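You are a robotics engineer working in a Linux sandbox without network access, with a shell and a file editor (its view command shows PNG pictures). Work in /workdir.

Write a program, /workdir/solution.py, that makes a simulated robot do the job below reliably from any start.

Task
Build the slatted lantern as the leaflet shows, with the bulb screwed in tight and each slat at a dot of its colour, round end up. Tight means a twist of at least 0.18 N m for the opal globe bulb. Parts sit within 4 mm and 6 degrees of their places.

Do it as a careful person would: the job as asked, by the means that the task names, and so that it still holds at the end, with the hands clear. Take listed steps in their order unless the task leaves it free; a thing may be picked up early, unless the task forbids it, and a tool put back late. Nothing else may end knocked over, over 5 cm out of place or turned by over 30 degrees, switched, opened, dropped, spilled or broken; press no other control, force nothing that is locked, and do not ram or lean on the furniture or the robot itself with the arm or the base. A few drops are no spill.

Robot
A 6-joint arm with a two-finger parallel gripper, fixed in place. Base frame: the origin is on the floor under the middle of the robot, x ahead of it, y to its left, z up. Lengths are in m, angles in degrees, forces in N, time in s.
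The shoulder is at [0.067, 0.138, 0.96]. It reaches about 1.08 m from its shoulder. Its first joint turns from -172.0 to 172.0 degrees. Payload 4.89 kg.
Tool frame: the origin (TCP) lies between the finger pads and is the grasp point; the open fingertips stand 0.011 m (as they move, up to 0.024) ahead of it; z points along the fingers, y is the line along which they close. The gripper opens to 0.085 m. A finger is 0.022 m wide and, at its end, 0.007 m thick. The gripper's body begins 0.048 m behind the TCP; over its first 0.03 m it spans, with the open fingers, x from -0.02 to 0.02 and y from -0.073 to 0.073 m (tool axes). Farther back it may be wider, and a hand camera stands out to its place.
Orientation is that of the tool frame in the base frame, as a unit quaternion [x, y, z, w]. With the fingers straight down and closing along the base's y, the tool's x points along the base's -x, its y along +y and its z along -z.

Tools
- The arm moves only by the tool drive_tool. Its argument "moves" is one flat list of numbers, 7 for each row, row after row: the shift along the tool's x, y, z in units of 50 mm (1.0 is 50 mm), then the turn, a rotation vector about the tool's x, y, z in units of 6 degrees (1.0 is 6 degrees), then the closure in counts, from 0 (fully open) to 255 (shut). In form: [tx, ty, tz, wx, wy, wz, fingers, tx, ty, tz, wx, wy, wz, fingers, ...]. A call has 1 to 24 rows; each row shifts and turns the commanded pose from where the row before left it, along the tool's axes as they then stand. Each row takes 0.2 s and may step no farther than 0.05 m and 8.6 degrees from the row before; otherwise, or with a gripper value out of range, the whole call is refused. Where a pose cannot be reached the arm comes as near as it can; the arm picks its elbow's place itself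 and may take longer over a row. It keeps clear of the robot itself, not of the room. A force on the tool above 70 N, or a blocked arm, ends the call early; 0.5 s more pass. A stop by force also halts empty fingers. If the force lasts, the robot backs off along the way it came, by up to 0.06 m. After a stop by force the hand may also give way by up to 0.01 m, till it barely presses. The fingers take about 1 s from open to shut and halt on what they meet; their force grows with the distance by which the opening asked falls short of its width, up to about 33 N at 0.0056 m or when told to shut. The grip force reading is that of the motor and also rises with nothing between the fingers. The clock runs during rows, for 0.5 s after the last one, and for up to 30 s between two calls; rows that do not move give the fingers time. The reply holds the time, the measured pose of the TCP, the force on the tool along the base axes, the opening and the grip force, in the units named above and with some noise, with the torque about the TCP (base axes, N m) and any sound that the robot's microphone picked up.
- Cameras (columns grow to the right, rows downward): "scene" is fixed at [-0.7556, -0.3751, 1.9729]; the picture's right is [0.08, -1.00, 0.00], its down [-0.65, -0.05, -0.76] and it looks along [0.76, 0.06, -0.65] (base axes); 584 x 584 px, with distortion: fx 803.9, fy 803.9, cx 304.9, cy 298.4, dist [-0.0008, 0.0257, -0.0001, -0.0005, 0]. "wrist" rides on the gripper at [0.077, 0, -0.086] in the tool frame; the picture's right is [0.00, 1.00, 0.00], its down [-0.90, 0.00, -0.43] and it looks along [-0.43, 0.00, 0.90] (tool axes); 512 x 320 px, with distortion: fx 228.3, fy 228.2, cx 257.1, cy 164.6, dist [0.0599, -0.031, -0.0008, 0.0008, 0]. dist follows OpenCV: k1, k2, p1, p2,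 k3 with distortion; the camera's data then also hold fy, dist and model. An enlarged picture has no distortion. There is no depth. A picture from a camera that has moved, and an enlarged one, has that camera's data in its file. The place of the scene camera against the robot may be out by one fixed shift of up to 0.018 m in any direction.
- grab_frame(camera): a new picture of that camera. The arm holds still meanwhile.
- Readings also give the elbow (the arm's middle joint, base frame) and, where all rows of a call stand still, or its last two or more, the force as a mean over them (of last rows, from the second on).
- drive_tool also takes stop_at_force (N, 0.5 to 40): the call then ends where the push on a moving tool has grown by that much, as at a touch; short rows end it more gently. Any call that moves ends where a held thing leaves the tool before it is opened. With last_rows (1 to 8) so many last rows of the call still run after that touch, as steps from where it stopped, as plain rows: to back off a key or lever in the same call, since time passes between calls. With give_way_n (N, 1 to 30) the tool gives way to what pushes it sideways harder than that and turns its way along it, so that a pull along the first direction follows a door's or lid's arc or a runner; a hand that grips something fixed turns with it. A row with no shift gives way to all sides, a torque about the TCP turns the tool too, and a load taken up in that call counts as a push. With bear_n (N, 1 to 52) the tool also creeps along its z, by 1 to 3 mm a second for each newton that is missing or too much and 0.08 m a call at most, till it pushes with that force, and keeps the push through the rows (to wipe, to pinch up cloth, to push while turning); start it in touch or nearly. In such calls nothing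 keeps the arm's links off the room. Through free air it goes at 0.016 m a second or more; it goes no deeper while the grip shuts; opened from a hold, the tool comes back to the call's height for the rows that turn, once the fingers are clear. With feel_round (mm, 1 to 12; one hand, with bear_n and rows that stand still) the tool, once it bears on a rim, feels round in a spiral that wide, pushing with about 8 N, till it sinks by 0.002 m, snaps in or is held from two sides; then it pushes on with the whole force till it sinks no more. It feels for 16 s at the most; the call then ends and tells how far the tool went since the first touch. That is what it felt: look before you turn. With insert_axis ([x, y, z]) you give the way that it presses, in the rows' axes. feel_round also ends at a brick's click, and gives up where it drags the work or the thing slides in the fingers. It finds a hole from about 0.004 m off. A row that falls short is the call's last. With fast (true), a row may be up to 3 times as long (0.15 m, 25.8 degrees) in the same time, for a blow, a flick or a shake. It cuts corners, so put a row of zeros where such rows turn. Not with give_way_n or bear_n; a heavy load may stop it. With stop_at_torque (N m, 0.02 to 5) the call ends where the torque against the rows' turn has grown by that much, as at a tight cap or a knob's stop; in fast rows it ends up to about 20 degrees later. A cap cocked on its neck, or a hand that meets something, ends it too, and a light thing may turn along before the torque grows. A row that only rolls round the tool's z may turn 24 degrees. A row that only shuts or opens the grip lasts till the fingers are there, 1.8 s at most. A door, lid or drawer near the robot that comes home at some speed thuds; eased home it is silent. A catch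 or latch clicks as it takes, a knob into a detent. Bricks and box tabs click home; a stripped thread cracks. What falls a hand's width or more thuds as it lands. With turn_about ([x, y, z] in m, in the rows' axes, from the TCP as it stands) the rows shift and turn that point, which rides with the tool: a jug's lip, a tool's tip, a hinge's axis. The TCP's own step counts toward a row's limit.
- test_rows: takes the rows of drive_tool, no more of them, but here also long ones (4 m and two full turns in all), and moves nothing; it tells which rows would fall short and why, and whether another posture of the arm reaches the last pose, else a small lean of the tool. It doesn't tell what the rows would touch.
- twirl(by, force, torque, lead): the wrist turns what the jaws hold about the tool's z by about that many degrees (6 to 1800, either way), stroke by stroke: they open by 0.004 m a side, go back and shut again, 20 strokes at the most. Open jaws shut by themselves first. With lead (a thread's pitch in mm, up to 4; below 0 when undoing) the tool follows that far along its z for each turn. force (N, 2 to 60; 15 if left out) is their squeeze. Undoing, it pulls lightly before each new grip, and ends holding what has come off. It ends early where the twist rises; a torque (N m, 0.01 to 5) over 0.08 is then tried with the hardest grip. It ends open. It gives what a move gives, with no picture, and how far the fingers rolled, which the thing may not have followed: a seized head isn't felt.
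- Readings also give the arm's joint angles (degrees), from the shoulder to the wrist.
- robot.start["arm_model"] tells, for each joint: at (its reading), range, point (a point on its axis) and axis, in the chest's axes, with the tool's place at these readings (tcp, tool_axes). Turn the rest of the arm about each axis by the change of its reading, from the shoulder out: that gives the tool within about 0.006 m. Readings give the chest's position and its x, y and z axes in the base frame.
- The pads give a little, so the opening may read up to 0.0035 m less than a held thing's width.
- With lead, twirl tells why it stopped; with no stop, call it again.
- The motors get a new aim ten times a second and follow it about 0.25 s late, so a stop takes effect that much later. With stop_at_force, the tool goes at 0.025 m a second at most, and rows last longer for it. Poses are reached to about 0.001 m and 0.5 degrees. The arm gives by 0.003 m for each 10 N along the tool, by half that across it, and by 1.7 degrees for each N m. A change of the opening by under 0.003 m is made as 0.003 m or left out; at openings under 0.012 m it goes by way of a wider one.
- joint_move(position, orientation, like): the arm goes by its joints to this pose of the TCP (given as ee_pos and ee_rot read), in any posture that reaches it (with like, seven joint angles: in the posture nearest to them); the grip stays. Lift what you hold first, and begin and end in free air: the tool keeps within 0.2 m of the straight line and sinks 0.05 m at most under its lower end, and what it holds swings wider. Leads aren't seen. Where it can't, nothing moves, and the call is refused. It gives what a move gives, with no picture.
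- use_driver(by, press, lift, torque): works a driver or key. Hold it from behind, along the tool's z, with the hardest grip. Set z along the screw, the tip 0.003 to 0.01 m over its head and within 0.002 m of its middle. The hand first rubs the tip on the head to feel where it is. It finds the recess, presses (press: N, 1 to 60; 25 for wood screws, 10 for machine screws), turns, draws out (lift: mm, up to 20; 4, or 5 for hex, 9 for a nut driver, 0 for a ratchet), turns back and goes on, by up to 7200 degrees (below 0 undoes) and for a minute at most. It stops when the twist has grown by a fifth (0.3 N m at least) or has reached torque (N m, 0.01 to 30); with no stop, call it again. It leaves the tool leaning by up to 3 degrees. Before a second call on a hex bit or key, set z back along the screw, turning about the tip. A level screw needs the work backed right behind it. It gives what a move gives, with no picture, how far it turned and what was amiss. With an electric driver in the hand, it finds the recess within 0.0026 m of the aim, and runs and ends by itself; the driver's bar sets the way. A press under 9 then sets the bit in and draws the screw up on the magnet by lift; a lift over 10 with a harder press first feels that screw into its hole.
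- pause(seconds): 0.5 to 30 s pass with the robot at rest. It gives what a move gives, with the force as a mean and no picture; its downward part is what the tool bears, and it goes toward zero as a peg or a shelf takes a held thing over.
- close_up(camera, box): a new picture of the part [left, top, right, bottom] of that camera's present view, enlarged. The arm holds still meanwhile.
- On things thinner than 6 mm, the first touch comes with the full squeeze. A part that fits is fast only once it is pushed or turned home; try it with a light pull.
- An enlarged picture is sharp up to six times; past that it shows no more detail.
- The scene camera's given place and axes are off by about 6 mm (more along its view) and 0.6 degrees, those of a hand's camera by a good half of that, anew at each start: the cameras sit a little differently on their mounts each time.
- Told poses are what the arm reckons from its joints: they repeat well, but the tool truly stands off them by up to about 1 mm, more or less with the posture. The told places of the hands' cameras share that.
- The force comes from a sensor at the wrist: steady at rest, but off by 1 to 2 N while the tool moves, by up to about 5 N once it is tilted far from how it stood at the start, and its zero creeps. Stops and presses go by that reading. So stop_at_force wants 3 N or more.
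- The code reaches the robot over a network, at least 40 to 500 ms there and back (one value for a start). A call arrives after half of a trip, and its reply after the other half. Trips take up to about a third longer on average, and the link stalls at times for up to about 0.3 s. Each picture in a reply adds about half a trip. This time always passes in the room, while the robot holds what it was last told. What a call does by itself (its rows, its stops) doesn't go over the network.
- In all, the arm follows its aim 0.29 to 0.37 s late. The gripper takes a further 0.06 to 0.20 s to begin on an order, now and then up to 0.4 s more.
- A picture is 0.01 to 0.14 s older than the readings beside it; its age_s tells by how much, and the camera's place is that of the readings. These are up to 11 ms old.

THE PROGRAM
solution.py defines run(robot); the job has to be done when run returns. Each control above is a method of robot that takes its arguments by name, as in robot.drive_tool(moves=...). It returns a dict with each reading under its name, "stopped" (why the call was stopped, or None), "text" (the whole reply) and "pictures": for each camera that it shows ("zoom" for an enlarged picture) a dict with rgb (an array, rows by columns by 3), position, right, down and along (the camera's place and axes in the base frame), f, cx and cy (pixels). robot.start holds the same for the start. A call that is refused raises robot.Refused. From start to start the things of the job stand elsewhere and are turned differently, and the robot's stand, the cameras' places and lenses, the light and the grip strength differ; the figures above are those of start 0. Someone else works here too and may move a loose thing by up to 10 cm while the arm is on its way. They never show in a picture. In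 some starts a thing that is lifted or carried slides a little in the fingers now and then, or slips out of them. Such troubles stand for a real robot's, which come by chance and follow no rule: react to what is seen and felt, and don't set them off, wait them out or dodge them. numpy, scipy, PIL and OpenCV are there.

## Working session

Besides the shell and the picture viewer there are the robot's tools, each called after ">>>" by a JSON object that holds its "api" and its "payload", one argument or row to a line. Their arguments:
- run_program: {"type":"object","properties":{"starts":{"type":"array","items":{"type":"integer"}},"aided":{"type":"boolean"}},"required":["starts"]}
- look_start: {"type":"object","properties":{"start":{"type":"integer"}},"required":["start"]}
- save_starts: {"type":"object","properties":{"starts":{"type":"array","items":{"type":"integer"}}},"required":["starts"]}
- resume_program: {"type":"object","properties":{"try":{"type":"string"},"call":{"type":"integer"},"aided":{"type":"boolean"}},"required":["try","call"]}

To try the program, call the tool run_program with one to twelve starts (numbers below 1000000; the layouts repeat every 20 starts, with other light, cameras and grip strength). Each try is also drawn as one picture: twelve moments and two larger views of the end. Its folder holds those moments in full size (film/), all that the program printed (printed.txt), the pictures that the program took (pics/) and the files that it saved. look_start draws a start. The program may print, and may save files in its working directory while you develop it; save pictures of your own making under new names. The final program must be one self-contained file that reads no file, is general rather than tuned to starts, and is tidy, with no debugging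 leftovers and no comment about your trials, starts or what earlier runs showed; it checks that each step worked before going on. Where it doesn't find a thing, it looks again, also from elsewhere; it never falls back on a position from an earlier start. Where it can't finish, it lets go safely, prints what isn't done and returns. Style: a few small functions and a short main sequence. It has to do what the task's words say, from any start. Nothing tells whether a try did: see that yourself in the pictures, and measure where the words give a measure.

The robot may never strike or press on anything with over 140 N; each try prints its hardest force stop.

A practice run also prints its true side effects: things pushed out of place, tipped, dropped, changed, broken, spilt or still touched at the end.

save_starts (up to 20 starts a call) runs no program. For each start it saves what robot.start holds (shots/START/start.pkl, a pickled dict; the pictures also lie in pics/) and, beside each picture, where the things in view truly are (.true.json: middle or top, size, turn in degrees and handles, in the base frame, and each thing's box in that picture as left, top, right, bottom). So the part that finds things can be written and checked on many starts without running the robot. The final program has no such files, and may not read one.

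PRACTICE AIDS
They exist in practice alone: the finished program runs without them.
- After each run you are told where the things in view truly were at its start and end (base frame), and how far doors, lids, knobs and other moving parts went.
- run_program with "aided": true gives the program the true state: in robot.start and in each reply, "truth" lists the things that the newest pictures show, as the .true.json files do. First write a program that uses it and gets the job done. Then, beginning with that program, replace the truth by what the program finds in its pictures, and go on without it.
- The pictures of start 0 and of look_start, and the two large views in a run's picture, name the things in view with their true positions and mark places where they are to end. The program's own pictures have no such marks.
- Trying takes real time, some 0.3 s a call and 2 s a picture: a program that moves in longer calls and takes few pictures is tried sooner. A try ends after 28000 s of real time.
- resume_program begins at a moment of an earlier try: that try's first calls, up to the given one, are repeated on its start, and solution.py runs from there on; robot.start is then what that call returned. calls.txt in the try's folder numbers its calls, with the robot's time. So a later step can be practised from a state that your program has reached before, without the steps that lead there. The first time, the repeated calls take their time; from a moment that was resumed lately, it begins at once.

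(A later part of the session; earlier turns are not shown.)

```bash
cd /workdir; cat dev/p3_find.py
```

```text
# ---------------------------------------------------------------- finding the loose parts

def slat_colours(view):
    """How much each pixel looks like a red, a plain and a blue slat."""
    red, yellow, _ = np.moveaxis(view.tints(), -1, 0)
    hue = np.degrees(np.arctan2(yellow, red))
    off = np.abs((hue[..., None] - np.array([10, 68, -140]) + 180) % 360 - 180)
    strength = (np.hypot(red, yellow)[..., None] - np.array([0.3, 0.12, 0.12])) / np.array([0.25, 0.12, 0.12])
    return (np.clip((np.array([28, 28, 60]) - off) / 8, 0, 1) * np.clip(strength, 0, 1)).astype(np.float32)


def survey(hand, foot, ahead=-0.065):
    """Pictures from along the whole board."""
    lefts = np.array([0.32, 0.18, 0.04, -0.04, -0.18, -0.32])
    views, hand.opening = [], OPEN
    for left in lefts if (hand.place - foot.centre) @ heading(foot.facing + np.pi / 2) > 0 else -lefts:
        hand.move(foot.point(ahead, left, 0.3), turn=downward(foot.facing), rest=3)
        views.append(hand.look())
    return views


def spot_round(views, part, places, step):
    """How well the part's rim stands out at each of the places of a level grid, in all the views."""
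    edge, size = int(0.06 / step), len(places)
    grid = level_grid(places.mean((0, 1)), (size - 1) * step / 2 + edge * step, step)
    total, count = 0, 0
    for view in views:
        flat = view.sample(grid, view.tints() @ np.float32(part.tint))
        seen = view.shows(places, 15)
        for spoke in heading(np.arange(16) * np.pi / 8)[:, :2]:
            (x, y), (u, v) = np.rint(np.outer(part.band, spoke) / step).astype(int) + edge
            total += seen * np.clip((flat[y:y + size, x:x + size] - flat[v:v + size, u:u + size]) / 0.2, -1, 1) / 16
        count += seen
    return cv2.GaussianBlur(total / np.maximum(count, min(2, len(views))), (0, 0), 0.0015 / step)


def locate_round(views, foot, part):
    """The likeliest place of a round part's rim as it stands beside the foot, after its score."""
    places = level_grid(foot.point(height=part.ready), 0.45, 0.0015)
    apart = np.linalg.norm((places - foot.centre)[..., :2], axis=-1) > 0.09
    score = spot_round(views, part, places, 0.0015) * apart
    return score.max(), places.reshape(-1, 3)[score.argmax()]


def measure_round(hand, foot, part, near, slack):
    """Close looks at a round part from two opposite sides: the middle of its rim, or None if it is not there."""
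    centres, slopes = [], []
    for yaw in (-np.pi / 2, np.pi / 2):
        hand.go(near + 0.08 * UP, turn=downward(foot.facing + yaw), rest=3)
        view = hand.look(near, 0.1 / (part.radius + slack))
        places = level_grid(near, slack, 0.001)
        score = spot_round([view], part, places, 0.001)
        centre = places.reshape(-1, 3)[score.argmax()]
        normal = view.place - centre if part is BULB else UP
        centre, radius, misfit = fit_circle(view, centre, part.radius, 0.004, normal, view.tints() @ np.float32(part.tint))
        dbg("round", part.name, score.max(), view.on_level(centre, near[2]) * 1e3, radius * 1e3, misfit * 1e3)
        if score.max() < 0.5 or misfit > 0.0002 + part.radius / 50 or abs(radius / part.radius - 1) > 0.1:
            return None
        centres.append(view.on_level(centre, near[2]))
        slopes.append(view.on_level(centre, near[2] + 1) - centres[-1])
    rise = np.linalg.lstsq((slopes[0] - slopes[1])[:, None], centres[1] - centres[0], rcond=None)[0][0]
    dbg("round", "mean", np.mean(centres, 0) * 1e3, "rise", rise * 1e3)
    return np.mean(centres, 0) + rise * (abs(rise) > 0.006) * np.mean(slopes, 0)


def spot_slats(views, foot):
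    """Likely tops of standing slats as (colour, top), the likeliest first."""
    grid = level_grid(foot.point(height=SLAT_L), 0.42, 0.002)
    total, count = 0, 0
    for view in views:
        colours = slat_colours(view)
        wide = cv2.dilate(colours, np.ones((3, 3)))
        seen = view.shows(grid, 8)[..., None]
        below = np.mean([view.sample(grid - depth * UP, wide) for depth in (0.003, 0.012, 0.024)], axis=0)
        total += seen * np.log(0.15 + below * (1 - 0.8 * view.sample(grid + 0.01 * UP, colours)))
        count += seen
    apart = np.linalg.norm((grid - foot.centre)[..., :2], axis=-1, keepdims=True) > 0.07
    score = cv2.GaussianBlur(np.exp(total / np.maximum(count, 1)) * (count >= 3) * apart, (0, 0), 1.0)
    peaks = np.argwhere((score > 0.6) & (score == ndimage.maximum_filter(score, (15, 15, 1))))
    return [(COLOURS[kind], grid[row, column]) for row, column, kind in sorted(peaks, key=lambda p: -score[tuple(p)])]


def slat_outline(top, yaw, grow):
    """Points along the upper edges and the round end of a standing slat, for each outward shift in grow."""
    radius = SLAT_W / 2 + grow[:, None]
    arc, drop = np.linspace(0, np.pi, 15), np.linspace(0.05, 0.004, 12)
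    across = radius * np.r_[np.ones(12), np.cos(arc), -np.ones(12)]
    up = radius * np.r_[np.zeros(12), np.sin(arc), np.zeros(12)] - np.r_[drop, np.zeros(15), drop[::-1]] - SLAT_W / 2
    return top + across[..., None] * heading(yaw) + up[..., None] * UP


def measure_slat(hand, foot, colour, top):
    """Fits the outline of a standing slat seen from both sides: its top and yaw, or None if it is not there."""
    views = []
    for left in (0.06, -0.06):
        hand.go(top + 0.05 * UP + left * heading(foot.facing + np.pi / 2), turn=downward(foot.facing), rest=3)
        views.append(hand.look(top - 0.02 * UP, 3.5))
    maps = [slat_colours(view)[..., COLOURS.index(colour)].copy() for view in views]

    def contrast(p, band):
        points = slat_outline(top + p[:3] / 1e3, foot.facing + p[3] / 20, SLAT_T / 2 + band * np.linspace(-1, 1, 6))
        values = np.mean([view.sample(points, image) for view, image in zip(views, maps)], axis=(0, 2))
        return values[3:].mean() - values[:3].mean()

    p = min((np.array([x, y, 0.0, 0.0]) for x in range(-8, 9, 2) for y in range(-8, 9, 2)), key=lambda p: contrast(p, 0.004))
    for band in (0.0025, 0.001):
        p = minimize(contrast, p, (band,), "Nelder-Mead", options=dict(initial_simplex=p + 500 * band * np.eye(5, 4))).x
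    dbg("slat", colour, top * 1e3 + p[:3], np.degrees(foot.facing + p[3] / 20), 0.0, -contrast(p, 0.002))
    if -contrast(p, 0.002) > 0.6 and abs(p[2]) < 6:
        return top + p[:3] / 1e3, foot.facing + p[3] / 20


def see_tip(hand, reach):
    """The middle of the held slat's lower end in tool axes, if that end lies at this reach."""
    ahead, aside = hand.turn.apply(np.eye(3)[:2])
    corner = hand.place + hand.turn.apply([SLAT_W / 2, 0, reach])
    view = hand.look(corner, 6)
    along, across = np.arange(-0.027, 0.027, 0.0002), np.arange(-0.009, 0.009, 0.0001)
    tints = view.sample(corner + along[:, None, None] * ahead + across[:, None] * aside, view.tints()) * [1, 1, 0.5]
    root = ndimage.uniform_filter1d(tints[:25].mean(0), 8, axis=0)
    ridge = np.min([np.linalg.norm(root - np.roll(root, side, 0), axis=1) for side in (-24, 24)] + [np.hypot(*root.T[:2])], 0)
    column = ndimage.gaussian_filter1d(ridge, 4).argmax()
    alike = ndimage.uniform_filter(np.exp(-((tints - root[column]) ** 2).sum(-1) / (0.08 + ridge[column] / 4) ** 2), (3, 6))
    end = np.cumsum(alike[:, max(column - 10, 0):column + 11].max(1) - 0.5).argmax()
    if ridge[column] < 0.12 or not 20 < end < len(along) - 5:
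        raise Trouble("the slat's lower end is not to be seen")
    weight = np.clip(alike[end - 15:end - 4].mean(0) - 0.2, 0, 0.3) * (np.abs(across - across[column]) < 0.0025)
    dbg("tip", reach * 1e3, along[end] * 1e3, weight @ across / weight.sum() * 1e3, ridge[column])
    return np.array([along[end], weight @ across / weight.sum(), reach])


def see_reach(hand, reach):
    """How far the held slat reaches now: a slide in the fingers shifts its end in the picture."""
    slide = see_tip(hand, reach)[0] * (reach - LENS[2]) / (LENS[0] - SLAT_W / 2)
    return min(reach + slide * 1.3, SLAT_L + FINGERTIP) if slide > 0.003 else reach


def look_inside(hand, foot):
    """Brings the camera right over the lantern."""
    turn = downward(foot.facing, 0.25)
    hand.travel(foot.point(height=0.31) - turn.apply(LENS), turn, foot.board + 0.2)


def standing_slots(hand, foot, expected):
    """Tells for each slot whether a slat of its dot's colour stands in it. Unless one is expected there, the colour
    has to go all the way down and to end at the slat's top, as it would not for one that lies behind the slot."""
    look_inside(hand, foot)
    view = hand.look(foot.point(height=SLAT_L), 1.6)
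    colours = slat_colours(view)
    heights = np.r_[np.linspace(0.085, 0.13, 10), SLAT_L + 0.012] - SLOT_DEPTH
    shares = np.zeros((12, len(heights)))
    for slot, colour in enumerate(foot.colours):
        across = np.linspace(-0.005, 0.005, 5)[:, None] * heading(foot.angle_of(slot) + np.pi / 2)
        face = foot.slot(slot) + heights[:, None, None] * UP + across
        shares[slot] = view.sample(face, colours)[..., COLOURS.index(colour)].mean(1)
    lower, upper, beyond = shares[:, :6].min(1), shares[:, 6:-1].mean(1), shares[:, -1]
    dbg("standing", upper, lower, beyond)
    return (upper > 0.5) & (expected | (lower > 0.2) & (beyond < 0.5))
```

```bash
cd /workdir; cat dev/p3b_fallen.py
```

```text
# ---------------------------------------------------------------- finding a fallen slat
# A slat's pose is its middle and a turn whose x runs across it, y out of its face and z to its round end.

def lying(way, roll=0.0):
    """The turn of a slat that lies or leans with its round end this way, face up unless it is rolled."""
    return Rotation.from_euler("ZXZ", [np.arctan2(way[1], way[0]) + np.pi / 2, np.arctan2(np.hypot(*way[:2]), way[2]), roll])


def lower_end(middle, turn):
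    return middle[2] - SLAT_L / 2 * abs(turn.apply(UP)[2])


def slat_rim(grow):
    """Points round a slat's outline in its own axes, for each outward shift in grow."""
    radius, half = SLAT_W / 2 + grow[:, None], SLAT_L / 2 + grow[:, None]
    arc, side, end = np.linspace(0, np.pi, 13), np.linspace(-1, 0.85, 20), np.linspace(-1, 1, 9)
    x = radius * np.r_[np.ones(20), -np.ones(20), np.cos(arc), end]
    z = half * np.r_[side, side, np.ones(13), -np.ones(9)] - radius * np.r_[np.zeros(40), 1 - np.sin(arc), np.zeros(9)]
    return np.stack([x, np.zeros_like(x), z], -1)


def fallen_map(view, colour, known):
    """How much each pixel looks like a slat of this colour, leaving out the known bodies. Plain wood may glare."""
    def opened(image, angle):
        return cv2.morphologyEx(image, cv2.MORPH_OPEN, np.ones((int(view.focal[0] * angle) | 1,) * 2))

    image = slat_colours(view)[..., COLOURS.index(colour)].copy()
    if colour == "plain":
        glare = opened(np.clip((view.rgb[..., :2] - np.float32([225, 200])).min(-1) / 20, 0, 1), 0.012)
        image = np.maximum(image, glare)
        image -= opened(image, 0.12)
    for corners in known:
        cv2.fillConvexPoly(image, cv2.convexHull(view.project(corners).astype(np.int32)), 0.0)
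    return image


def spot_fallen(views, maps, foot):
    """Rough poses of streaks of a slat's length that the maps agree on."""
    step, corner = 0.005, np.array([-0.25, -0.45, -0.015])
    axes = np.array([heading(foot.facing), heading(foot.facing + np.pi / 2), UP])
    cells = np.moveaxis(np.mgrid[:100, :180, :34], 0, -1)
    points = (foot.point() + (corner + cells * step) @ axes).reshape(100, -1, 3)
    seen = [view.unhidden(points) for view in views]
    total = sum(shown * view.sample(points, image) for view, image, shown in zip(views, maps, seen))
    volume = (total / (sum(seen) + 3)).reshape(cells.shape[:3])
    volume -= ndimage.uniform_filter(volume, (13, 13, 1))
    likely = cells[volume > 0.25]
    ends = likely[np.random.default_rng(0).integers(len(likely), size=(2, 100000))] if len(likely) else np.zeros((2, 0, 3))
    span = np.linalg.norm(ends[1] - ends[0], axis=1) * step
    ends = ends[:, (span > 0.05) & (span < SLAT_L)]
    middles, ways = ends.mean(0), (ends[1] - ends[0]) / np.linalg.norm(ends[1] - ends[0], axis=1, keepdims=True)
    lines = middles[:, None] + ways[:, None] * np.linspace(-0.5, 0.5, 25)[:, None] * SLAT_L / step
    scores = ndimage.map_coordinates(volume, np.moveaxis(lines, -1, 0), order=1).mean(1)
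    scores[lines[..., 2].min(1) * step > 0.07] = 0
    for _ in range(8):
        if scores.max(initial=0) < 0.15:
            return
        best = scores.argmax()
        dbg("streak", scores[best])
        yield foot.point() + (corner + middles[best] * step) @ axes, lying(ways[best] @ axes)
        scores[np.linalg.norm(np.cross(middles - middles[best], ways[best]), axis=1) < 0.02 / step] = 0


def fit_fallen(views, maps, middle, turn, roll, bands):
    """Fits a slat's outline to the steps in the maps, either end first: how well it fits, its middle and its turn."""
    def posed(p):
        return middle + turn.apply(p[:3] / 1e3), lying(turn.apply([p[3] / 70, p[4] / 70, 1]), roll)

    def contrast(p, band):
        place, rotation = posed(p)
        points = place + slat_rim(SLAT_T / 4 + band * np.linspace(-1, 1, 6)) @ rotation.as_matrix().T
        values = np.array([view.sample(points, image) for view, image in zip(views, maps)])
        steps = (values[:, :3] - values[:, 3:]).mean(1)
        steps = np.tanh(np.linalg.norm(steps, axis=-1) / 0.3) if steps.ndim == 3 else steps
        return -(steps * seen).sum() / max(seen.sum(), 150)

    for band in bands:
        fits = []
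        for turn in (turn, lying(-turn.apply(UP))):
            seen = np.array([view.unhidden(middle + turn.apply(slat_rim(np.zeros(1))[0])) for view in views])
            fit = minimize(contrast, np.zeros(5), (band,), "Nelder-Mead",
                           options=dict(initial_simplex=1000 * band * np.eye(6, 5), xatol=0.05, fatol=0.001))
            fits.append((-fit.fun, *posed(fit.x)))
        dbg("fit", band * 1e3, fits[0][0], fits[1][0])
        score, middle, turn = max(fits, key=lambda fit: fit[0])
    return score, middle, turn


def match_fallen(views, maps, middle, turn, bands):
    """Fits a slat, face up or on edge, by its colour and then by its edges: a score, its middle and its turn."""
    fits = []
    for roll in (0.0, np.pi / 2):
        likeness, *pose = fit_fallen(views, maps, middle, turn, roll, (0.008, 0.004))
        sharpness, *pose = fit_fallen(views, [view.tints() for view in views], *pose, roll, bands)
        fits.append((likeness * sharpness, *pose))
    dbg("rolls", fits[0][0], fits[1][0])
    return max(fits, key=lambda fit: fit[0])


def measure_fallen(hand, foot, stock, colour, middle, turn):
    """A close look at a fallen slat from four sides: a score, its middle and its turn."""
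    views, outward = [], np.arctan2(middle[1], middle[0])
    back = max(0.0, np.hypot(*middle[:2]) - 0.68, (middle - foot.centre) @ heading(foot.facing) - 0.04)
    for ahead, left in np.array([(0.05, 0.0), (-0.04, 0.11), (-0.04, -0.11), (-0.13, 0.0)]) - (back, 0):
        slant = downward(outward, 0.22 + np.arctan2(ahead, foot.board + 0.32 - middle[2]))
        camera = middle * (1 - UP) + ahead * heading(outward) + left * heading(outward + np.pi / 2) + (foot.board + 0.32) * UP
        hand.move(camera - slant.apply(LENS), turn=slant, rest=3)
        views.append(hand.look(middle, 2))
    maps = [fallen_map(view, colour, stock.bodies(colour)) for view in views]
    score, middle, turn = match_fallen(views, maps, middle, turn, (0.002, 0.0015))
    dbg("fallen", colour, score, middle * 1e3, "tilt", np.degrees(np.arccos(turn.apply(UP)[2])), "way", np.degrees(np.arctan2(*turn.apply(UP)[1::-1])), "true", [(t["centre"], t["tilt"]) for t in hand.robot.truth if t["name"] == colour + " slat" and t["tilt"] > 2])
    return score * (-0.022 < lower_end(middle, turn) - foot.board < 0.05), middle, turn


def find_fallen(hand, foot, stock, colour):
    """Searches the table for a fallen slat of this colour: its middle and turn."""
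    views = stock.views + survey(hand, foot, 0.06)
    maps = [fallen_map(view, colour, stock.bodies(colour)) for view in views]
    fits = [match_fallen(views, maps, *rough, (0.003,)) for rough in spot_fallen(views, maps, foot)]
    best = (0.0,)
    for _, *pose in sorted(fits, key=lambda fit: -fit[0]):
        if best[0] < 0.33:
            best = max(best, measure_fallen(hand, foot, stock, colour, *pose), key=lambda fit: fit[0])
    if best[0] < 0.1:
        raise Trouble(f"a {colour} slat is nowhere to be seen")
    return best[1:]


# ---------------------------------------------------------------- what stands where

def patch(middle, yaw, length, width, height):
    """Points on the top of a block, or of a cylinder of that length as its radius if it has no width."""
    x, y = np.meshgrid(*[np.linspace(-half, half, int(half / 0.0015) + 2) for half in (length, width or length)])
    points = middle + x[..., None] * heading(yaw) + y[..., None] * heading(yaw + np.pi / 2) + height * UP
    return points.reshape(-1, 3) if width else points[np.hypot(x, y) < length + 0.001]


class Stock:
    """The slats that stand in the holders and in the lantern, and whatever else is on the board."""

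    def __init__(self, foot):
        self.foot, self.holders, self.stands, self.filled = foot, [], [], np.zeros(12, bool)
        self.views, self.slats, self.lid, self.pushed = [], {}, None, []

    def review(self, hand, anywhere=False):
        """Looks afresh. Unless it may stand anywhere, only a slat right over a known holder counts as standing."""
        self.views = survey(hand, self.foot)
        self.lid = locate_round(self.views, self.foot, LID)[1] * (1 - UP) + self.foot.board * UP
        spotted = [(colour, top) for colour, top in spot_slats(self.views, self.foot) if anywhere or self.over_holder(top)]
        self.slats = {colour: [top for seen, top in spotted if seen == colour][:len(self.empty(colour))] for colour in COLOURS}
        self.holders += [top - SLAT_L * UP for top in self.tops() if not self.over_holder(top)]
        dbg("stock", {colour: len(tops) for colour, tops in self.slats.items()}, len(self.holders))

    def over_holder(self, top, holders=None):
        return any(np.linalg.norm(top - SLAT_L * UP - holder) < 0.011 for holder in holders or self.holders)

    def empty(self, colour):
        return [slot for slot in range(12) if self.foot.colours[slot] == colour and not self.filled[slot]]

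    def tops(self):
        return [top for tops in self.slats.values() for top in tops]

    def on_board(self, point, margin=0.01):
        offset = Rotation.from_euler("z", -self.foot.facing).apply(point - self.foot.point(BOARD_AHEAD))
        return (abs(offset[:2]) < BOARD_HALF - margin).all()

    def standing(self, colour):
        """Top and yaw of every standing slat of this colour."""
        foot = self.foot
        return [(top, foot.facing) for top in self.slats[colour]] + [
            (foot.slot(slot) + (SLAT_L - SLOT_DEPTH) * UP, foot.angle_of(slot) + np.pi / 2)
            for slot in np.flatnonzero(self.filled) if foot.colours[slot] == colour]

    def bodies(self, colour):
        """Corners of the standing things that have this colour."""
        bodies = [np.vstack([patch(top, yaw, 0.011, 0.003, height) for height in (0.002, HOLDER_TOP - SLAT_L)])
                  for top, yaw in self.standing(colour)]
        tube = np.vstack([ring_points(self.foot.point(height=height), 0, 0.03) for height in (DECK, TUBE.fitted)])
        return bodies + [tube] * (colour == "plain")

    def clutter(self):
        """Points on all that the hand has to keep clear of, with a sloping wall for the leaflet behind the board."""
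        foot, ground = self.foot, self.foot.point()
        points = [patch(ground, foot.facing, 0.059, 0.059, 0.011), patch(ground, 0, 0.056, 0, DECK),
                  patch(ground, foot.facing, 0.068, 0.022, 0.011), patch(ground, foot.facing, 0.022, 0.068, 0.011),
                  patch(ground, 0, 0.028, 0, TUBE.fitted),
                  patch(self.lid, 0, LID.radius, 0, LID.ready + 0.003), patch(self.lid, 0, KNOB_R, 0, KNOB_TOP)]
        points += [patch(holder, foot.facing, 0.013, 0.006, HOLDER_TOP) for holder in self.holders]
        points += [patch(stand * (1 - UP), 0, 0.024, 0, foot.board + HOLDER_TOP) for stand in self.stands]
        points += [patch(top, yaw, SLAT_W / 2, SLAT_T / 2, -depth)
                   for colour in COLOURS for top, yaw in self.standing(colour) for depth in np.arange(0, 0.13, 0.004)]
        points += [foot.point(0.17 + 0.75 * height, left, height)
                   for height in np.arange(0, 0.23, 0.01) for left in np.arange(-0.27, 0.4, 0.01)]
        return np.vstack(points)


def free_path(start, goal, posts):
    """The shortest level way that keeps clear of the posts, which are given as place and radius."""
    nodes = np.vstack([start, goal] + [ring_points(post, 0, 1.1 * radius) for post, radius in posts]) * (1 - UP)
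    legs = nodes[None] - nodes[:, None]
    cost = np.linalg.norm(legs, axis=-1) + 0.003
    for post, radius in posts:
        towards = (post * (1 - UP) - nodes)[:, None]
        share = np.clip((towards * legs).sum(-1) / ((legs ** 2).sum(-1) + 1e-12), 0, 1)
        cost += 100 * np.clip(radius - np.linalg.norm(towards - share[..., None] * legs, axis=-1), 0, None)
    following = dijkstra(cost, indices=1, return_predecessors=True)[1]
    path = [following[0]]
    while path[-1] != 1:
        path.append(following[path[-1]])
    return nodes[path] + start[2] * UP
```

```bash
cd /workdir; cat dev/p4_build.py
```

```text
# ---------------------------------------------------------------- bulb, tube and lid

def track_foot(hand, foot):
    """Measures the foot again, since it has some play and the bulb's twist may have turned it."""
    look_inside(hand, foot)
    adjust(hand, foot, [sight_dots(hand, foot, 2.4, 0.01)], False)
    dbg("foot", foot.centre * 1e3, np.degrees(foot.angle))


def let_go(hand, foot):
    """Lowers what the fingers still hold till it touches, opens them and brings the hand back over the foot."""
    if 0.001 < hand.width and hand.opening < hand.width - 0.001:
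        hand.feel(hand.at_height(foot.board + 0.02), 4, step=0.005)
    hand.grip(min(hand.width + 0.012, OPEN))
    hand.move(hand.at_height(max(hand.aim[2], foot.board + 0.24)), step=0.02, rest=0)
    hand.move(foot.point(height=0.24), turn=downward(foot.facing))


def find_round(hand, foot, stock, part):
    """Looks for a round part on the board, if need be from a second line, and then from close by."""
    stock.review(hand, anywhere=not stock.filled.any())
    score, rim = locate_round(stock.views, foot, part)
    if score < 0.66:
        score, rim = locate_round(stock.views + survey(hand, foot, 0.06), foot, part)
    dbg("located", part.name, score)
    if score > 0.5:
        hand.travel(rim + 0.08 * UP, downward(foot.facing - np.pi / 2), foot.board + 0.22)
        rim = measure_round(hand, foot, part, rim, 0.03)
    if score <= 0.5 or rim is None:
        raise Trouble(f"the {part.name} is not to be seen")
    return rim


def lift_round(hand, foot, part, rim):
    hand.opening = min(part.width + 0.025, OPEN)
    hand.go(hand.aim * UP + rim * (1 - UP), turn=downward(foot.facing))
    if hand.feel(rim + part.grip * UP, 5, step=0.005):
        raise Trouble(f"the fingers met something on the way to the {part.name}")
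    if abs(hand.grip(part.squeeze) - part.width) > 0.003:
        raise Trouble(f"the {part.name} is not between the fingers")
    dbg("gripped", hand=hand, name=part.name)
    hand.go(hand.aim + 0.03 * UP, step=0.01, rest=0)


def lower_round(hand, part, rim):
    """Brings the held part's rim down to this place, trying all round it if it stops short; tells if it got there."""
    seat = rim + part.grip * UP
    hand.travel(seat + part.entry * UP, hand.aim_turn, hand.aim[2], step=0.025)
    dbg("hover", hand=hand, name=part.name)
    for aside in 0.0035 * heading(np.radians([0, 180, 60, 240, 120, 300, 0])):
        hand.feel(hand.at_height(seat[2] - 0.003), part.push, step=0.0025)
        dbg("set", (hand.place - seat) * 1e3, hand.force, hand=hand, name=part.name)
        if hand.place[2] < seat[2] + part.slack:
            return True
        clear = max(hand.place[2] + 0.004, seat[2] + 0.026)
        hand.go(hand.at_height(clear), (seat + aside) * (1 - UP) + clear * UP, step=0.01)
    return False


def screw_in(hand, foot):
    """Lets the bulb settle in its socket and turns it till it is tight. If it jams at once, it is undone first."""
    def twirl(by, **options):
        reading = hand.robot.twirl(by=by, force=15, lead=np.sign(by) * THREAD_PITCH, **options)
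        hand.take_reading(reading, "twirled")
        dbg("twirl", reading["fingers rolled"], reading["stopped"], hand=hand, name="bulb")
        return "torque asked" in (reading["stopped"] or "") and reading["fingers rolled"] > 180

    for _ in range(3):
        hand.grip(BULB.width + 0.008)
        hand.go(foot.point(height=BULB.fitted + BULB.grip + 0.003), step=0.005)
        dbg("settled", hand=hand, name="bulb")
        if twirl(1080, torque=BULB_TWIST):
            return
        twirl(-720)
    hand.grip(BULB.width + 0.008)
    raise Trouble("the bulb does not go down its thread")


def move_round(hand, foot, stock, part, rim):
    """Takes a round part low round the holders to the foot's front, then up and into its seat, or else back."""
    lift_round(hand, foot, part, rim)
    if np.linalg.norm((rim - foot.centre)[:2]) > 0.05:
        stock.stands += [rim] * (part is not LID)
        posts = [(holder, 0.07) for holder in stock.holders] + [(foot.centre, 0.125)]
        dbg("carry", part.name)
        hand.go(*free_path(hand.aim, foot.point(-0.135), posts), step=0.025, rest=0)
    if not lower_round(hand, part, foot.point(height=part.fitted)):
        hand.go(hand.at_height(foot.board + 0.27))
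        lower_round(hand, part, rim)
        raise Trouble(f"the {part.name} did not go into its seat")
    if part is BULB:
        screw_in(hand, foot)
    hand.grip(min(part.width + 0.025, OPEN))


def fit_round(hand, foot, stock, part):
    """Fits the bulb, the tube or the lid. One that is then seen off the lantern's middle is set anew."""
    seat, rim = foot.point(height=part.fitted), None
    for _ in range(5):
        try:
            move_round(hand, foot, stock, part, find_round(hand, foot, stock, part) if rim is None else rim)
            placed = True
        except Trouble as trouble:
            print("trying again:", trouble)
            dbg("LOST", hand=hand, name=part.name)
            placed = False
        let_go(hand, foot)
        rim = measure_round(hand, foot, part, seat, 0.015)
        if placed and (part is BULB or rim is None or np.linalg.norm(rim - seat) < 0.003):
            return
    raise Trouble(f"the {part.name} is not in its place")


# ---------------------------------------------------------------- taking up a fallen slat

Grip = namedtuple("Grip", "place turn opening merit")


def wrist_joints(grip):
    """Where the wrist's three joints are at a grip."""
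    way = grip.turn.apply(UP)
    last = grip.place - WRIST_BACK * way
    left = heading(np.arctan2(last[1], last[0]) + np.arccos(min(WRIST_RIGHT / np.hypot(*last[:2]), 1)))
    middle = last - WRIST_IN * np.cross(way, left) / np.linalg.norm(np.cross(way, left))
    return last, middle, middle - WRIST_RIGHT * left


def room(clutter, ground, grip):
    """The least gap round hand and wrist at a grip and on its last 4 cm there. The fingertips may touch the ground."""
    wide = HAND_Y + HAND_SPREAD * grip.opening
    corners = np.vstack([np.stack([x * HAND_X, y * wide, HAND_Z], 1)[:-1] for x in (-1, 1) for y in (-1, 1)])
    gaps = [grip.place[2] + grip.turn.apply(corners)[:, 2].min() - ground + GRIP_DEPTH]
    balls = [(grip.place + grip.turn.apply(LENS - 0.01 * LENS_AXES[2]), 0.025)] + [(joint, WRIST_R) for joint in wrist_joints(grip)]
    gaps += [min(np.linalg.norm(clutter - ball, axis=1).min(), ball[2] - ground) - radius for ball, radius in balls]
    for back in (0.0, 0.02, 0.04):
        x, y, z = ((clutter - grip.place) @ grip.turn.as_matrix() + back * UP).T
        gaps.append(np.max([abs(x) - np.interp(z, HAND_Z, HAND_X), abs(y) - np.interp(z, HAND_Z, wide), z - FINGERTIP], 0).min())
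    return min(gaps)


def handy(grip):
    """Whether the fingers point well enough down and the wrist is far from its stop."""
    yaw = (grip.turn * downward(0).inv()).as_euler("ZYX")[0]
    return np.cos(yaw - np.arctan2(grip.place[1], grip.place[0])) > -0.6 and grip.turn.apply(UP)[2] < -0.37


def workable(hand, stock, grips, gap, ground=np.inf):
    """The grips that leave this gap and are in reach, the best first."""
    clutter, board = stock.clutter(), stock.foot.board
    rated = [(room(clutter, min(ground, board), grip), grip) for grip in filter(handy, grips)]
    for free, grip in sorted(rated, key=lambda pair: -min(pair[0], 0.01) - pair[1].merit):
        before = grip.place - 0.04 * grip.turn.apply(UP)
        if free > gap and hand.reaches(before * (1 - UP) + (board + 0.24) * UP, before, grip.place, turn=grip.turn):
            dbg("workable", len(rated), free * 1e3)
            yield grip


def face_grips(middle, turn):
    """Ways to take a slat by its faces from beyond its round end."""
    for overlap in (0.02, 0.03):
        for side in "xy":
            place = middle + turn.apply(UP) * (SLAT_L / 2 - overlap + FINGERTIP)
            yield Grip(place, turn * Rotation.from_euler(side, np.pi), 0.012, overlap / 10)


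def edge_grips(middle, turn):
    """Ways to take a slat by its edges with the corners of the fingertips, which get under the edge of a flat one."""
    for along, slant, side in product(np.linspace(-0.06, 0.06, 13), (-60, -45, -30, -20, 20, 30, 45, 60), (-90, 90)):
        held = turn * Rotation.from_euler("XZ", [90 + slant, side], degrees=True)
        corner = min(held.apply([[x, 0, FINGERTIP] for x in (-HAND_X[-1], HAND_X[-1])]), key=lambda c: c @ turn.apply([0, 1, 0]))
        yield Grip(middle + turn.apply([0, -GRIP_DEPTH, along]) - corner, held, SLAT_W + 0.008, -abs(along) / 30 - abs(slant - 30) / 30000)


def props(hand, stock):
    """Poses of a slat that leans on the lid's knob so that the hand can get at its round end."""
    clutter = stock.clutter()
    clutter = clutter[np.linalg.norm((clutter - stock.lid)[:, :2], axis=1) > LID.radius + 0.002]
    for way in heading(np.radians(np.arange(0, 360, 15))):
        turn = lying(np.sqrt(PROP_LENGTH ** 2 - KNOB_TOP ** 2) * way + KNOB_TOP * UP)
        middle = stock.lid + KNOB_TOP * UP - KNOB_R * way + turn.apply([0, SLAT_T, SLAT_L / 2 - PROP_LENGTH])
        x, _, z = turn.inv().apply(clutter - middle).T
        free = np.maximum(abs(x) - SLAT_W / 2, abs(z) - SLAT_L / 2).min() > 0.005
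        if free and stock.on_board(middle - SLAT_L / 2 * turn.apply(UP)):
            if next(workable(hand, stock, face_grips(middle, turn), 0.004), None):
                yield middle, turn


def carried(grip, pose, goal):
    """The hand's pose when the slat in this grip has gone from one pose to another. Fingers near the vertical are best."""
    change = goal[1] * pose[1].inv()
    turn = change * grip.turn
    return Grip(goal[0] + change.apply(grip.place - pose[0]), turn, grip.opening, -turn.apply(UP)[2] / 200)


def approach(hand, foot, grip):
    """Comes down to just short of a grip, feeling its way."""
    way = grip.turn.apply(UP)
    hand.travel(grip.place - 0.04 * way + 0.03 * UP, grip.turn, foot.board + 0.24)
    if hand.feel(grip.place - 0.04 * way, 5, step=0.005) or hand.feel(grip.place - 0.014 * way, 4, step=0.005):
        raise Trouble("the hand met something on its way down")


def take(hand, foot, grip, width, squeeze):
    """Closes the fingers on a slat at this grip, or on the ground short of it, and lifts it over all else."""
    hand.opening = grip.opening
    approach(hand, foot, grip)
    if hand.feel(grip.place, 3, step=0.001):
        hand.move(hand.aim - 0.001 * UP, rest=3)
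    dbg("at grip", grip.turn.inv().apply(hand.place - grip.place) * 1e3, hand.force)
    if abs(hand.grip(squeeze) - width) > 0.0015:
        raise Trouble("the fallen slat is not between the fingers")
    dbg("taken", hand=hand, name="slat")
    taken = grip._replace(place=hand.place, turn=hand.turn)
    hand.go(hand.aim + 0.02 * UP, step=0.005, rest=0)
    hand.go(hand.at_height(foot.board + 0.24), step=0.03)
    return taken


def plan_prop(hand, stock, pose):
    """A grip on a slat's edges and a pose on the lid's knob that it can be brought to, or None."""
    goals = list(props(hand, stock))
    return next(((grip, goal) for gap in (0.005, 0.001) for grip in workable(hand, stock, edge_grips(*pose), gap, lower_end(*pose))
                 for goal in sorted(goals, key=lambda goal: -carried(grip, pose, goal).merit)
                 if next(workable(hand, stock, [carried(grip, pose, goal)], gap), None)), None)


def prop_up(hand, foot, pose, grip, goal):
    """Takes a slat by its edges and leans it on the lid's knob."""
    dbg("edge grip", pose[1].inv().apply(grip.place - pose[0]) * 1e3, "tilt", np.degrees(np.arccos(-grip.turn.apply(UP)[2])), "way", np.degrees(np.arctan2(*goal[1].apply(UP)[1::-1]) - foot.facing))
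    rest = carried(take(hand, foot, grip, SLAT_W, SLAT_W - 0.003), pose, goal)
    approach(hand, foot, rest)
    hand.feel(rest.place - 0.001 * UP, 3)
    dbg("laid", (hand.place - rest.place) * 1e3, hand.force, hand=hand, name="slat")
    hand.grip(grip.opening)
    hand.go(hand.aim - 0.04 * rest.turn.apply(UP), step=0.01, rest=0)


def pushes(stock, middle, turn):
    """Points by a slat's edges and ends with a push from each, first those that bring it most into the open."""
    axis, clutter, board = turn.apply(UP), stock.clutter(), stock.foot.board
    low, tall = (KDTree(clutter[chosen, :2]) for chosen in (clutter[:, 2] < board + 0.03, clutter[:, 2] > board + 0.06))
    spine, found = np.linspace(-0.068, 0.068, 11), []
    line = middle + spine[:, None] * axis
    for k, quarter in [*product(range(11), (1, 3)), (0, 0), (10, 2)]:
        way = heading(np.arctan2(axis[1], axis[0]) + quarter * np.pi / 2)
        lever = quarter % 2 * 12 * spine[k] / SLAT_L ** 2
        moved = line + PUSH * np.outer((1 + lever * spine) / (1 + lever * spine[k]), way)
        track = moved[k if quarter % 2 else 10 - k] - np.linspace(0, 0.6 * PUSH, 7)[:, None] * way
        gain = np.mean(np.minimum(tall.query(moved[:, :2])[0], 0.12) - np.minimum(tall.query(line[:, :2])[0], 0.12))
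        if gain > 0.003 and stock.on_board(moved[5], 0.025) and low.query(track[:, :2])[0].min() > 0.01:
            found.append((gain, line[k] - 0.015 * way, PUSH * way))
    return [push for _, *push in sorted(found, key=lambda push: -push[0])]


def pushing_grips(clutter, board, start, shift):
    """Poses of the shut hand with a fingertip's corner at the start, from which it has room for the shift."""
    for slant, side, yaw in product(np.radians([10, 20, 30, 45]), np.radians([-25, 0, 25]), range(4)):
        turn = Rotation.from_euler("ZYX", [np.arctan2(shift[1], shift[0]), slant, side]) * downward(yaw * np.pi / 2)
        corners = turn.apply([[x * HAND_X[-1], y * HAND_Y[-1], FINGERTIP] for x in (-1, 1) for y in (-1, 1)])
        grip = Grip(start - corners[corners[:, 2].argmin()], turn, 0.0, -(slant + abs(side) + yaw % 2) / 300)
        if room(clutter, board, grip._replace(place=grip.place + shift)) > 0.001:
            yield grip


def push(hand, foot, grip, shift):
    """Sets the shut fingertips down beside a slat and pushes it; tells whether they got down far enough for that."""
    hand.opening = 0.0
    approach(hand, foot, grip._replace(place=grip.place + 0.008 * UP))
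    if not hand.feel(grip.place + 0.008 * UP, 4):
        hand.feel(grip.place - GRIP_DEPTH * UP, 3, step=0.001)
    beside = hand.place[2] < grip.place[2] + 0.002
    dbg("pressed", (hand.place - grip.place) * 1e3, hand.force)
    if beside:
        hand.feel(hand.aim + shift, 8, step=0.004)
        dbg("dragged", (hand.place - grip.place) * 1e3, hand.force, hand=hand, name="slat")
    hand.go(hand.aim + 0.01 * UP, hand.aim + 0.01 * UP - 0.03 * grip.turn.apply(UP), step=0.01, rest=0)
    return beside


def push_aside(hand, foot, stock, pose):
    """Pushes a slat that cannot be gripped where it lies to where there is more room, never twice from one point."""
    for gap, (start, shift) in product((0.001, -0.003), pushes(stock, *pose)):
        if all(np.linalg.norm(start - before) > 0.004 for before in stock.pushed):
            grip = next(workable(hand, stock, pushing_grips(stock.clutter(), foot.board, start, shift), gap), None)
            if grip:
                dbg("rake", pose[1].inv().apply(start - pose[0]) * 1e3, shift * 1e3, grip.turn.apply(UP))
                stock.pushed.append(start)
                if push(hand, foot, grip, shift):
                    return
    raise Trouble("there is no room to take up the fallen slat")


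def rescue_slat(hand, foot, stock, colour):
    """Takes up a fallen slat so that it hangs from the fingers by its round end; returns how far it reaches."""
    pose = find_fallen(hand, foot, stock, colour)
    for _ in range(5):
        grip = next(workable(hand, stock, face_grips(*pose), 0.001), None)
        if grip:
            taken = take(hand, foot, grip, SLAT_T, 0.0)
            hand.go(hand.aim, turn=downward((taken.turn * downward(0).inv()).as_euler("ZYX")[0]))
            return np.linalg.norm(pose[0] - taken.place) + SLAT_L / 2
        plan = plan_prop(hand, stock, pose)
        if plan:
            prop_up(hand, foot, pose, *plan)
        else:
            push_aside(hand, foot, stock, pose)
        hand.move(hand.at_height(foot.board + 0.23), rest=0)
        hand.opening = OPEN
        score, *pose = measure_fallen(hand, foot, stock, colour, *plan[1]) if plan else (0.0,)
        if score < 0.33:
            stock.review(hand)
            pose = find_fallen(hand, foot, stock, colour)
    raise Trouble(f"the fallen {colour} slat could not be taken up")


# ---------------------------------------------------------------- slats

def draw_slat(hand, foot, stock, colour, slot):
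    """Draws the nearest slat of this colour out of its holder; returns how far it reaches from the TCP."""
    hand.opening = 0.0135
    stock.slats[colour].sort(key=lambda top: -np.linalg.norm(top - foot.slot(slot)))
    top = stock.slats[colour].pop()
    found = measure_slat(hand, foot, colour, top)
    if found is None:
        stock.holders = [holder for holder in stock.holders if not stock.over_holder(top, [holder])]
        raise Trouble(f"the {colour} slat is not where it was seen")
    top, yaw = found
    hand.go(top + 0.032 * UP, turn=downward(yaw))
    if hand.feel(hand.at_height(foot.board + SLAT_REACH), 5, step=0.005):
        raise Trouble("the fingers met something on the way to the slat")
    if not 0.001 < hand.grip(0.0) < 0.003:
        raise Trouble("the slat is not between the fingers")
    dbg("gripped", hand=hand, name="slat")
    hand.go(hand.aim + TIP_HEIGHT * UP, step=0.0125)
    return SLAT_REACH


def aim_tip(hand, foot, slot, tip):
    """Steers the slat's lower end over the slot, going by the slot's own dot."""
    outward = heading(foot.angle_of(slot))
    steps = np.array([[x, y, 0] for x in range(-12, 13) for y in range(-12, 13)]) / 1e3
    for _ in range(4):
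        view = hand.look(foot.slot(slot, DOT_RING), 6)
        dot, radius, misfit = fit_circle(view, foot.slot(slot, DOT_RING), DOT_R, 0.0022)
        left = (dot - (DOT_RING - SLOT_RING) * outward - hand.place - hand.turn.apply(tip)) * (1 - UP)
        dbg("aim", (dot - foot.slot(slot, DOT_RING))[:2] * 1e3, radius * 1e3, misfit * 1e3, left @ outward * 1e3, np.cross(outward, left)[2] * 1e3)
        if misfit > 0.0002 or abs(radius - DOT_R) > 0.0004:
            raise Trouble("the slot's dot is not to be seen")
        if abs(left @ outward) < 0.0006 and np.linalg.norm(left) < 0.0009:
            return
        rest = left - steps
        hand.go(hand.aim + steps[(np.linalg.norm(rest, axis=1) + np.abs(rest @ outward)).argmin()], rest=4)


def insert_slat(hand, foot, stock, slot, reach):
    """Carries the held slat low round the others, brings it in from outside the ring and lowers it into the slot."""
    turn = downward(nearest_turn(foot.angle_of(slot) + np.pi / 2, foot.facing, np.pi))
    outside = foot.slot(slot, 0.078) * (1 - UP)
    reach = see_reach(hand, reach)
    start = hand.at_height(max(hand.aim[2], foot.board + TIP_HEIGHT + reach))
    dbg("carry")
    posts = [(top, 0.028) for top in stock.tops()] + [(foot.centre, 0.068)]
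    hand.go(start, *free_path(start, outside, posts), step=0.025, rest=0)
    hand.go(hand.aim, turn=turn, rest=3)
    dbg("held", hand=hand, name="slat")
    reach = see_reach(hand, reach)
    for _ in range(4):
        height = foot.board + TIP_HEIGHT + reach
        hand.go(hand.at_height(height), outside + height * UP, turn=turn, step=0.02, rest=3)
        tip = see_tip(hand, reach)
        hand.go((foot.slot(slot) - turn.apply(tip)) * (1 - UP) + height * UP, step=0.015, rest=0)
        if not hand.feel(hand.at_height(foot.centre[2] + reach + 0.005), 5, step=0.005):
            aim_tip(hand, foot, slot, tip)
            hand.feel(hand.at_height(foot.centre[2] + reach - 0.014), 9)
        depth = foot.centre[2] + reach - hand.place[2]
        dbg("inserted", depth * 1e3, hand.force, hand=hand, name="slat")
        if depth > 0.011:
            hand.grip(0.0085)
            hand.go(hand.at_height(foot.board + 0.2), step=0.02, rest=0)
            return
        reach -= depth
    raise Trouble("the slat does not go into its slot")


def fit_slat(hand, foot, stock, colour, fallen):
    """Brings one slat to the next empty slot of its colour; tells whether one more is then seen to stand."""
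    slot, before = stock.empty(colour)[0], stock.filled.sum()
    dbg("SLOT", slot, colour, "RESCUE" * fallen)
    try:
        reach = rescue_slat(hand, foot, stock, colour) if fallen else draw_slat(hand, foot, stock, colour, slot)
        insert_slat(hand, foot, stock, slot, reach)
        stock.filled[slot] = True
    except Trouble as trouble:
        print("trying again:", trouble)
        dbg("LOST", hand=hand, name="slat")
        let_go(hand, foot)
    stock.filled = standing_slots(hand, foot, stock.filled)
    return stock.filled.sum() == before + 1


def fit_slats(hand, foot, stock):
    """Fills the slots colour by colour. A fallen slat is taken up first; if that fails, it waits for the others."""
    stock.review(hand, anywhere=True)
    failures = dict.fromkeys(COLOURS, 0)
    for _ in range(36):
        due = [colour for colour in COLOURS if stock.empty(colour) and (stock.slats[colour] or failures[colour] < 4)]
        if not due:
            break
        colour = due[0]
        fallen = len(stock.slats[colour]) < len(stock.empty(colour)) and failures[colour] < 4
        if not fit_slat(hand, foot, stock, colour, fallen):
            failures[colour] += fallen
            stock.review(hand, anywhere=fallen and failures[colour] % 2 == 0)
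        elif fallen:
            failures[colour] = 0
        else:
            failures = {colour: min(count, 3) for colour, count in failures.items()}
    if not stock.filled.all():
        raise Trouble(f"{12 - stock.filled.sum()} of the slats are not in their slots")


def run(robot):
    hand, foot, todo = Hand(robot), None, ["bulb", "tube", "slats", "lid"]
    try:
        foot = find_foot(hand)
        dbg("foot", foot.centre * 1e3, np.degrees(foot.angle), np.degrees(foot.facing), hand.mount[:3] * 1e3, np.degrees(hand.mount[3:]))
        stock = Stock(foot)
        fit_round(hand, foot, stock, BULB)
        todo.remove("bulb")
        track_foot(hand, foot)
        fit_round(hand, foot, stock, TUBE)
        todo.remove("tube")
        fit_slats(hand, foot, stock)
        todo.remove("slats")
        fit_round(hand, foot, stock, LID)
        todo.remove("lid")
    except (Trouble, robot.Refused) as trouble:
        print(f"not done: {', '.join(todo)} ({trouble})")
        dbg("end", hand=hand, name="")
    if foot:
        let_go(hand, foot)
        hand.move(foot.point(-0.15, height=0.32))
```

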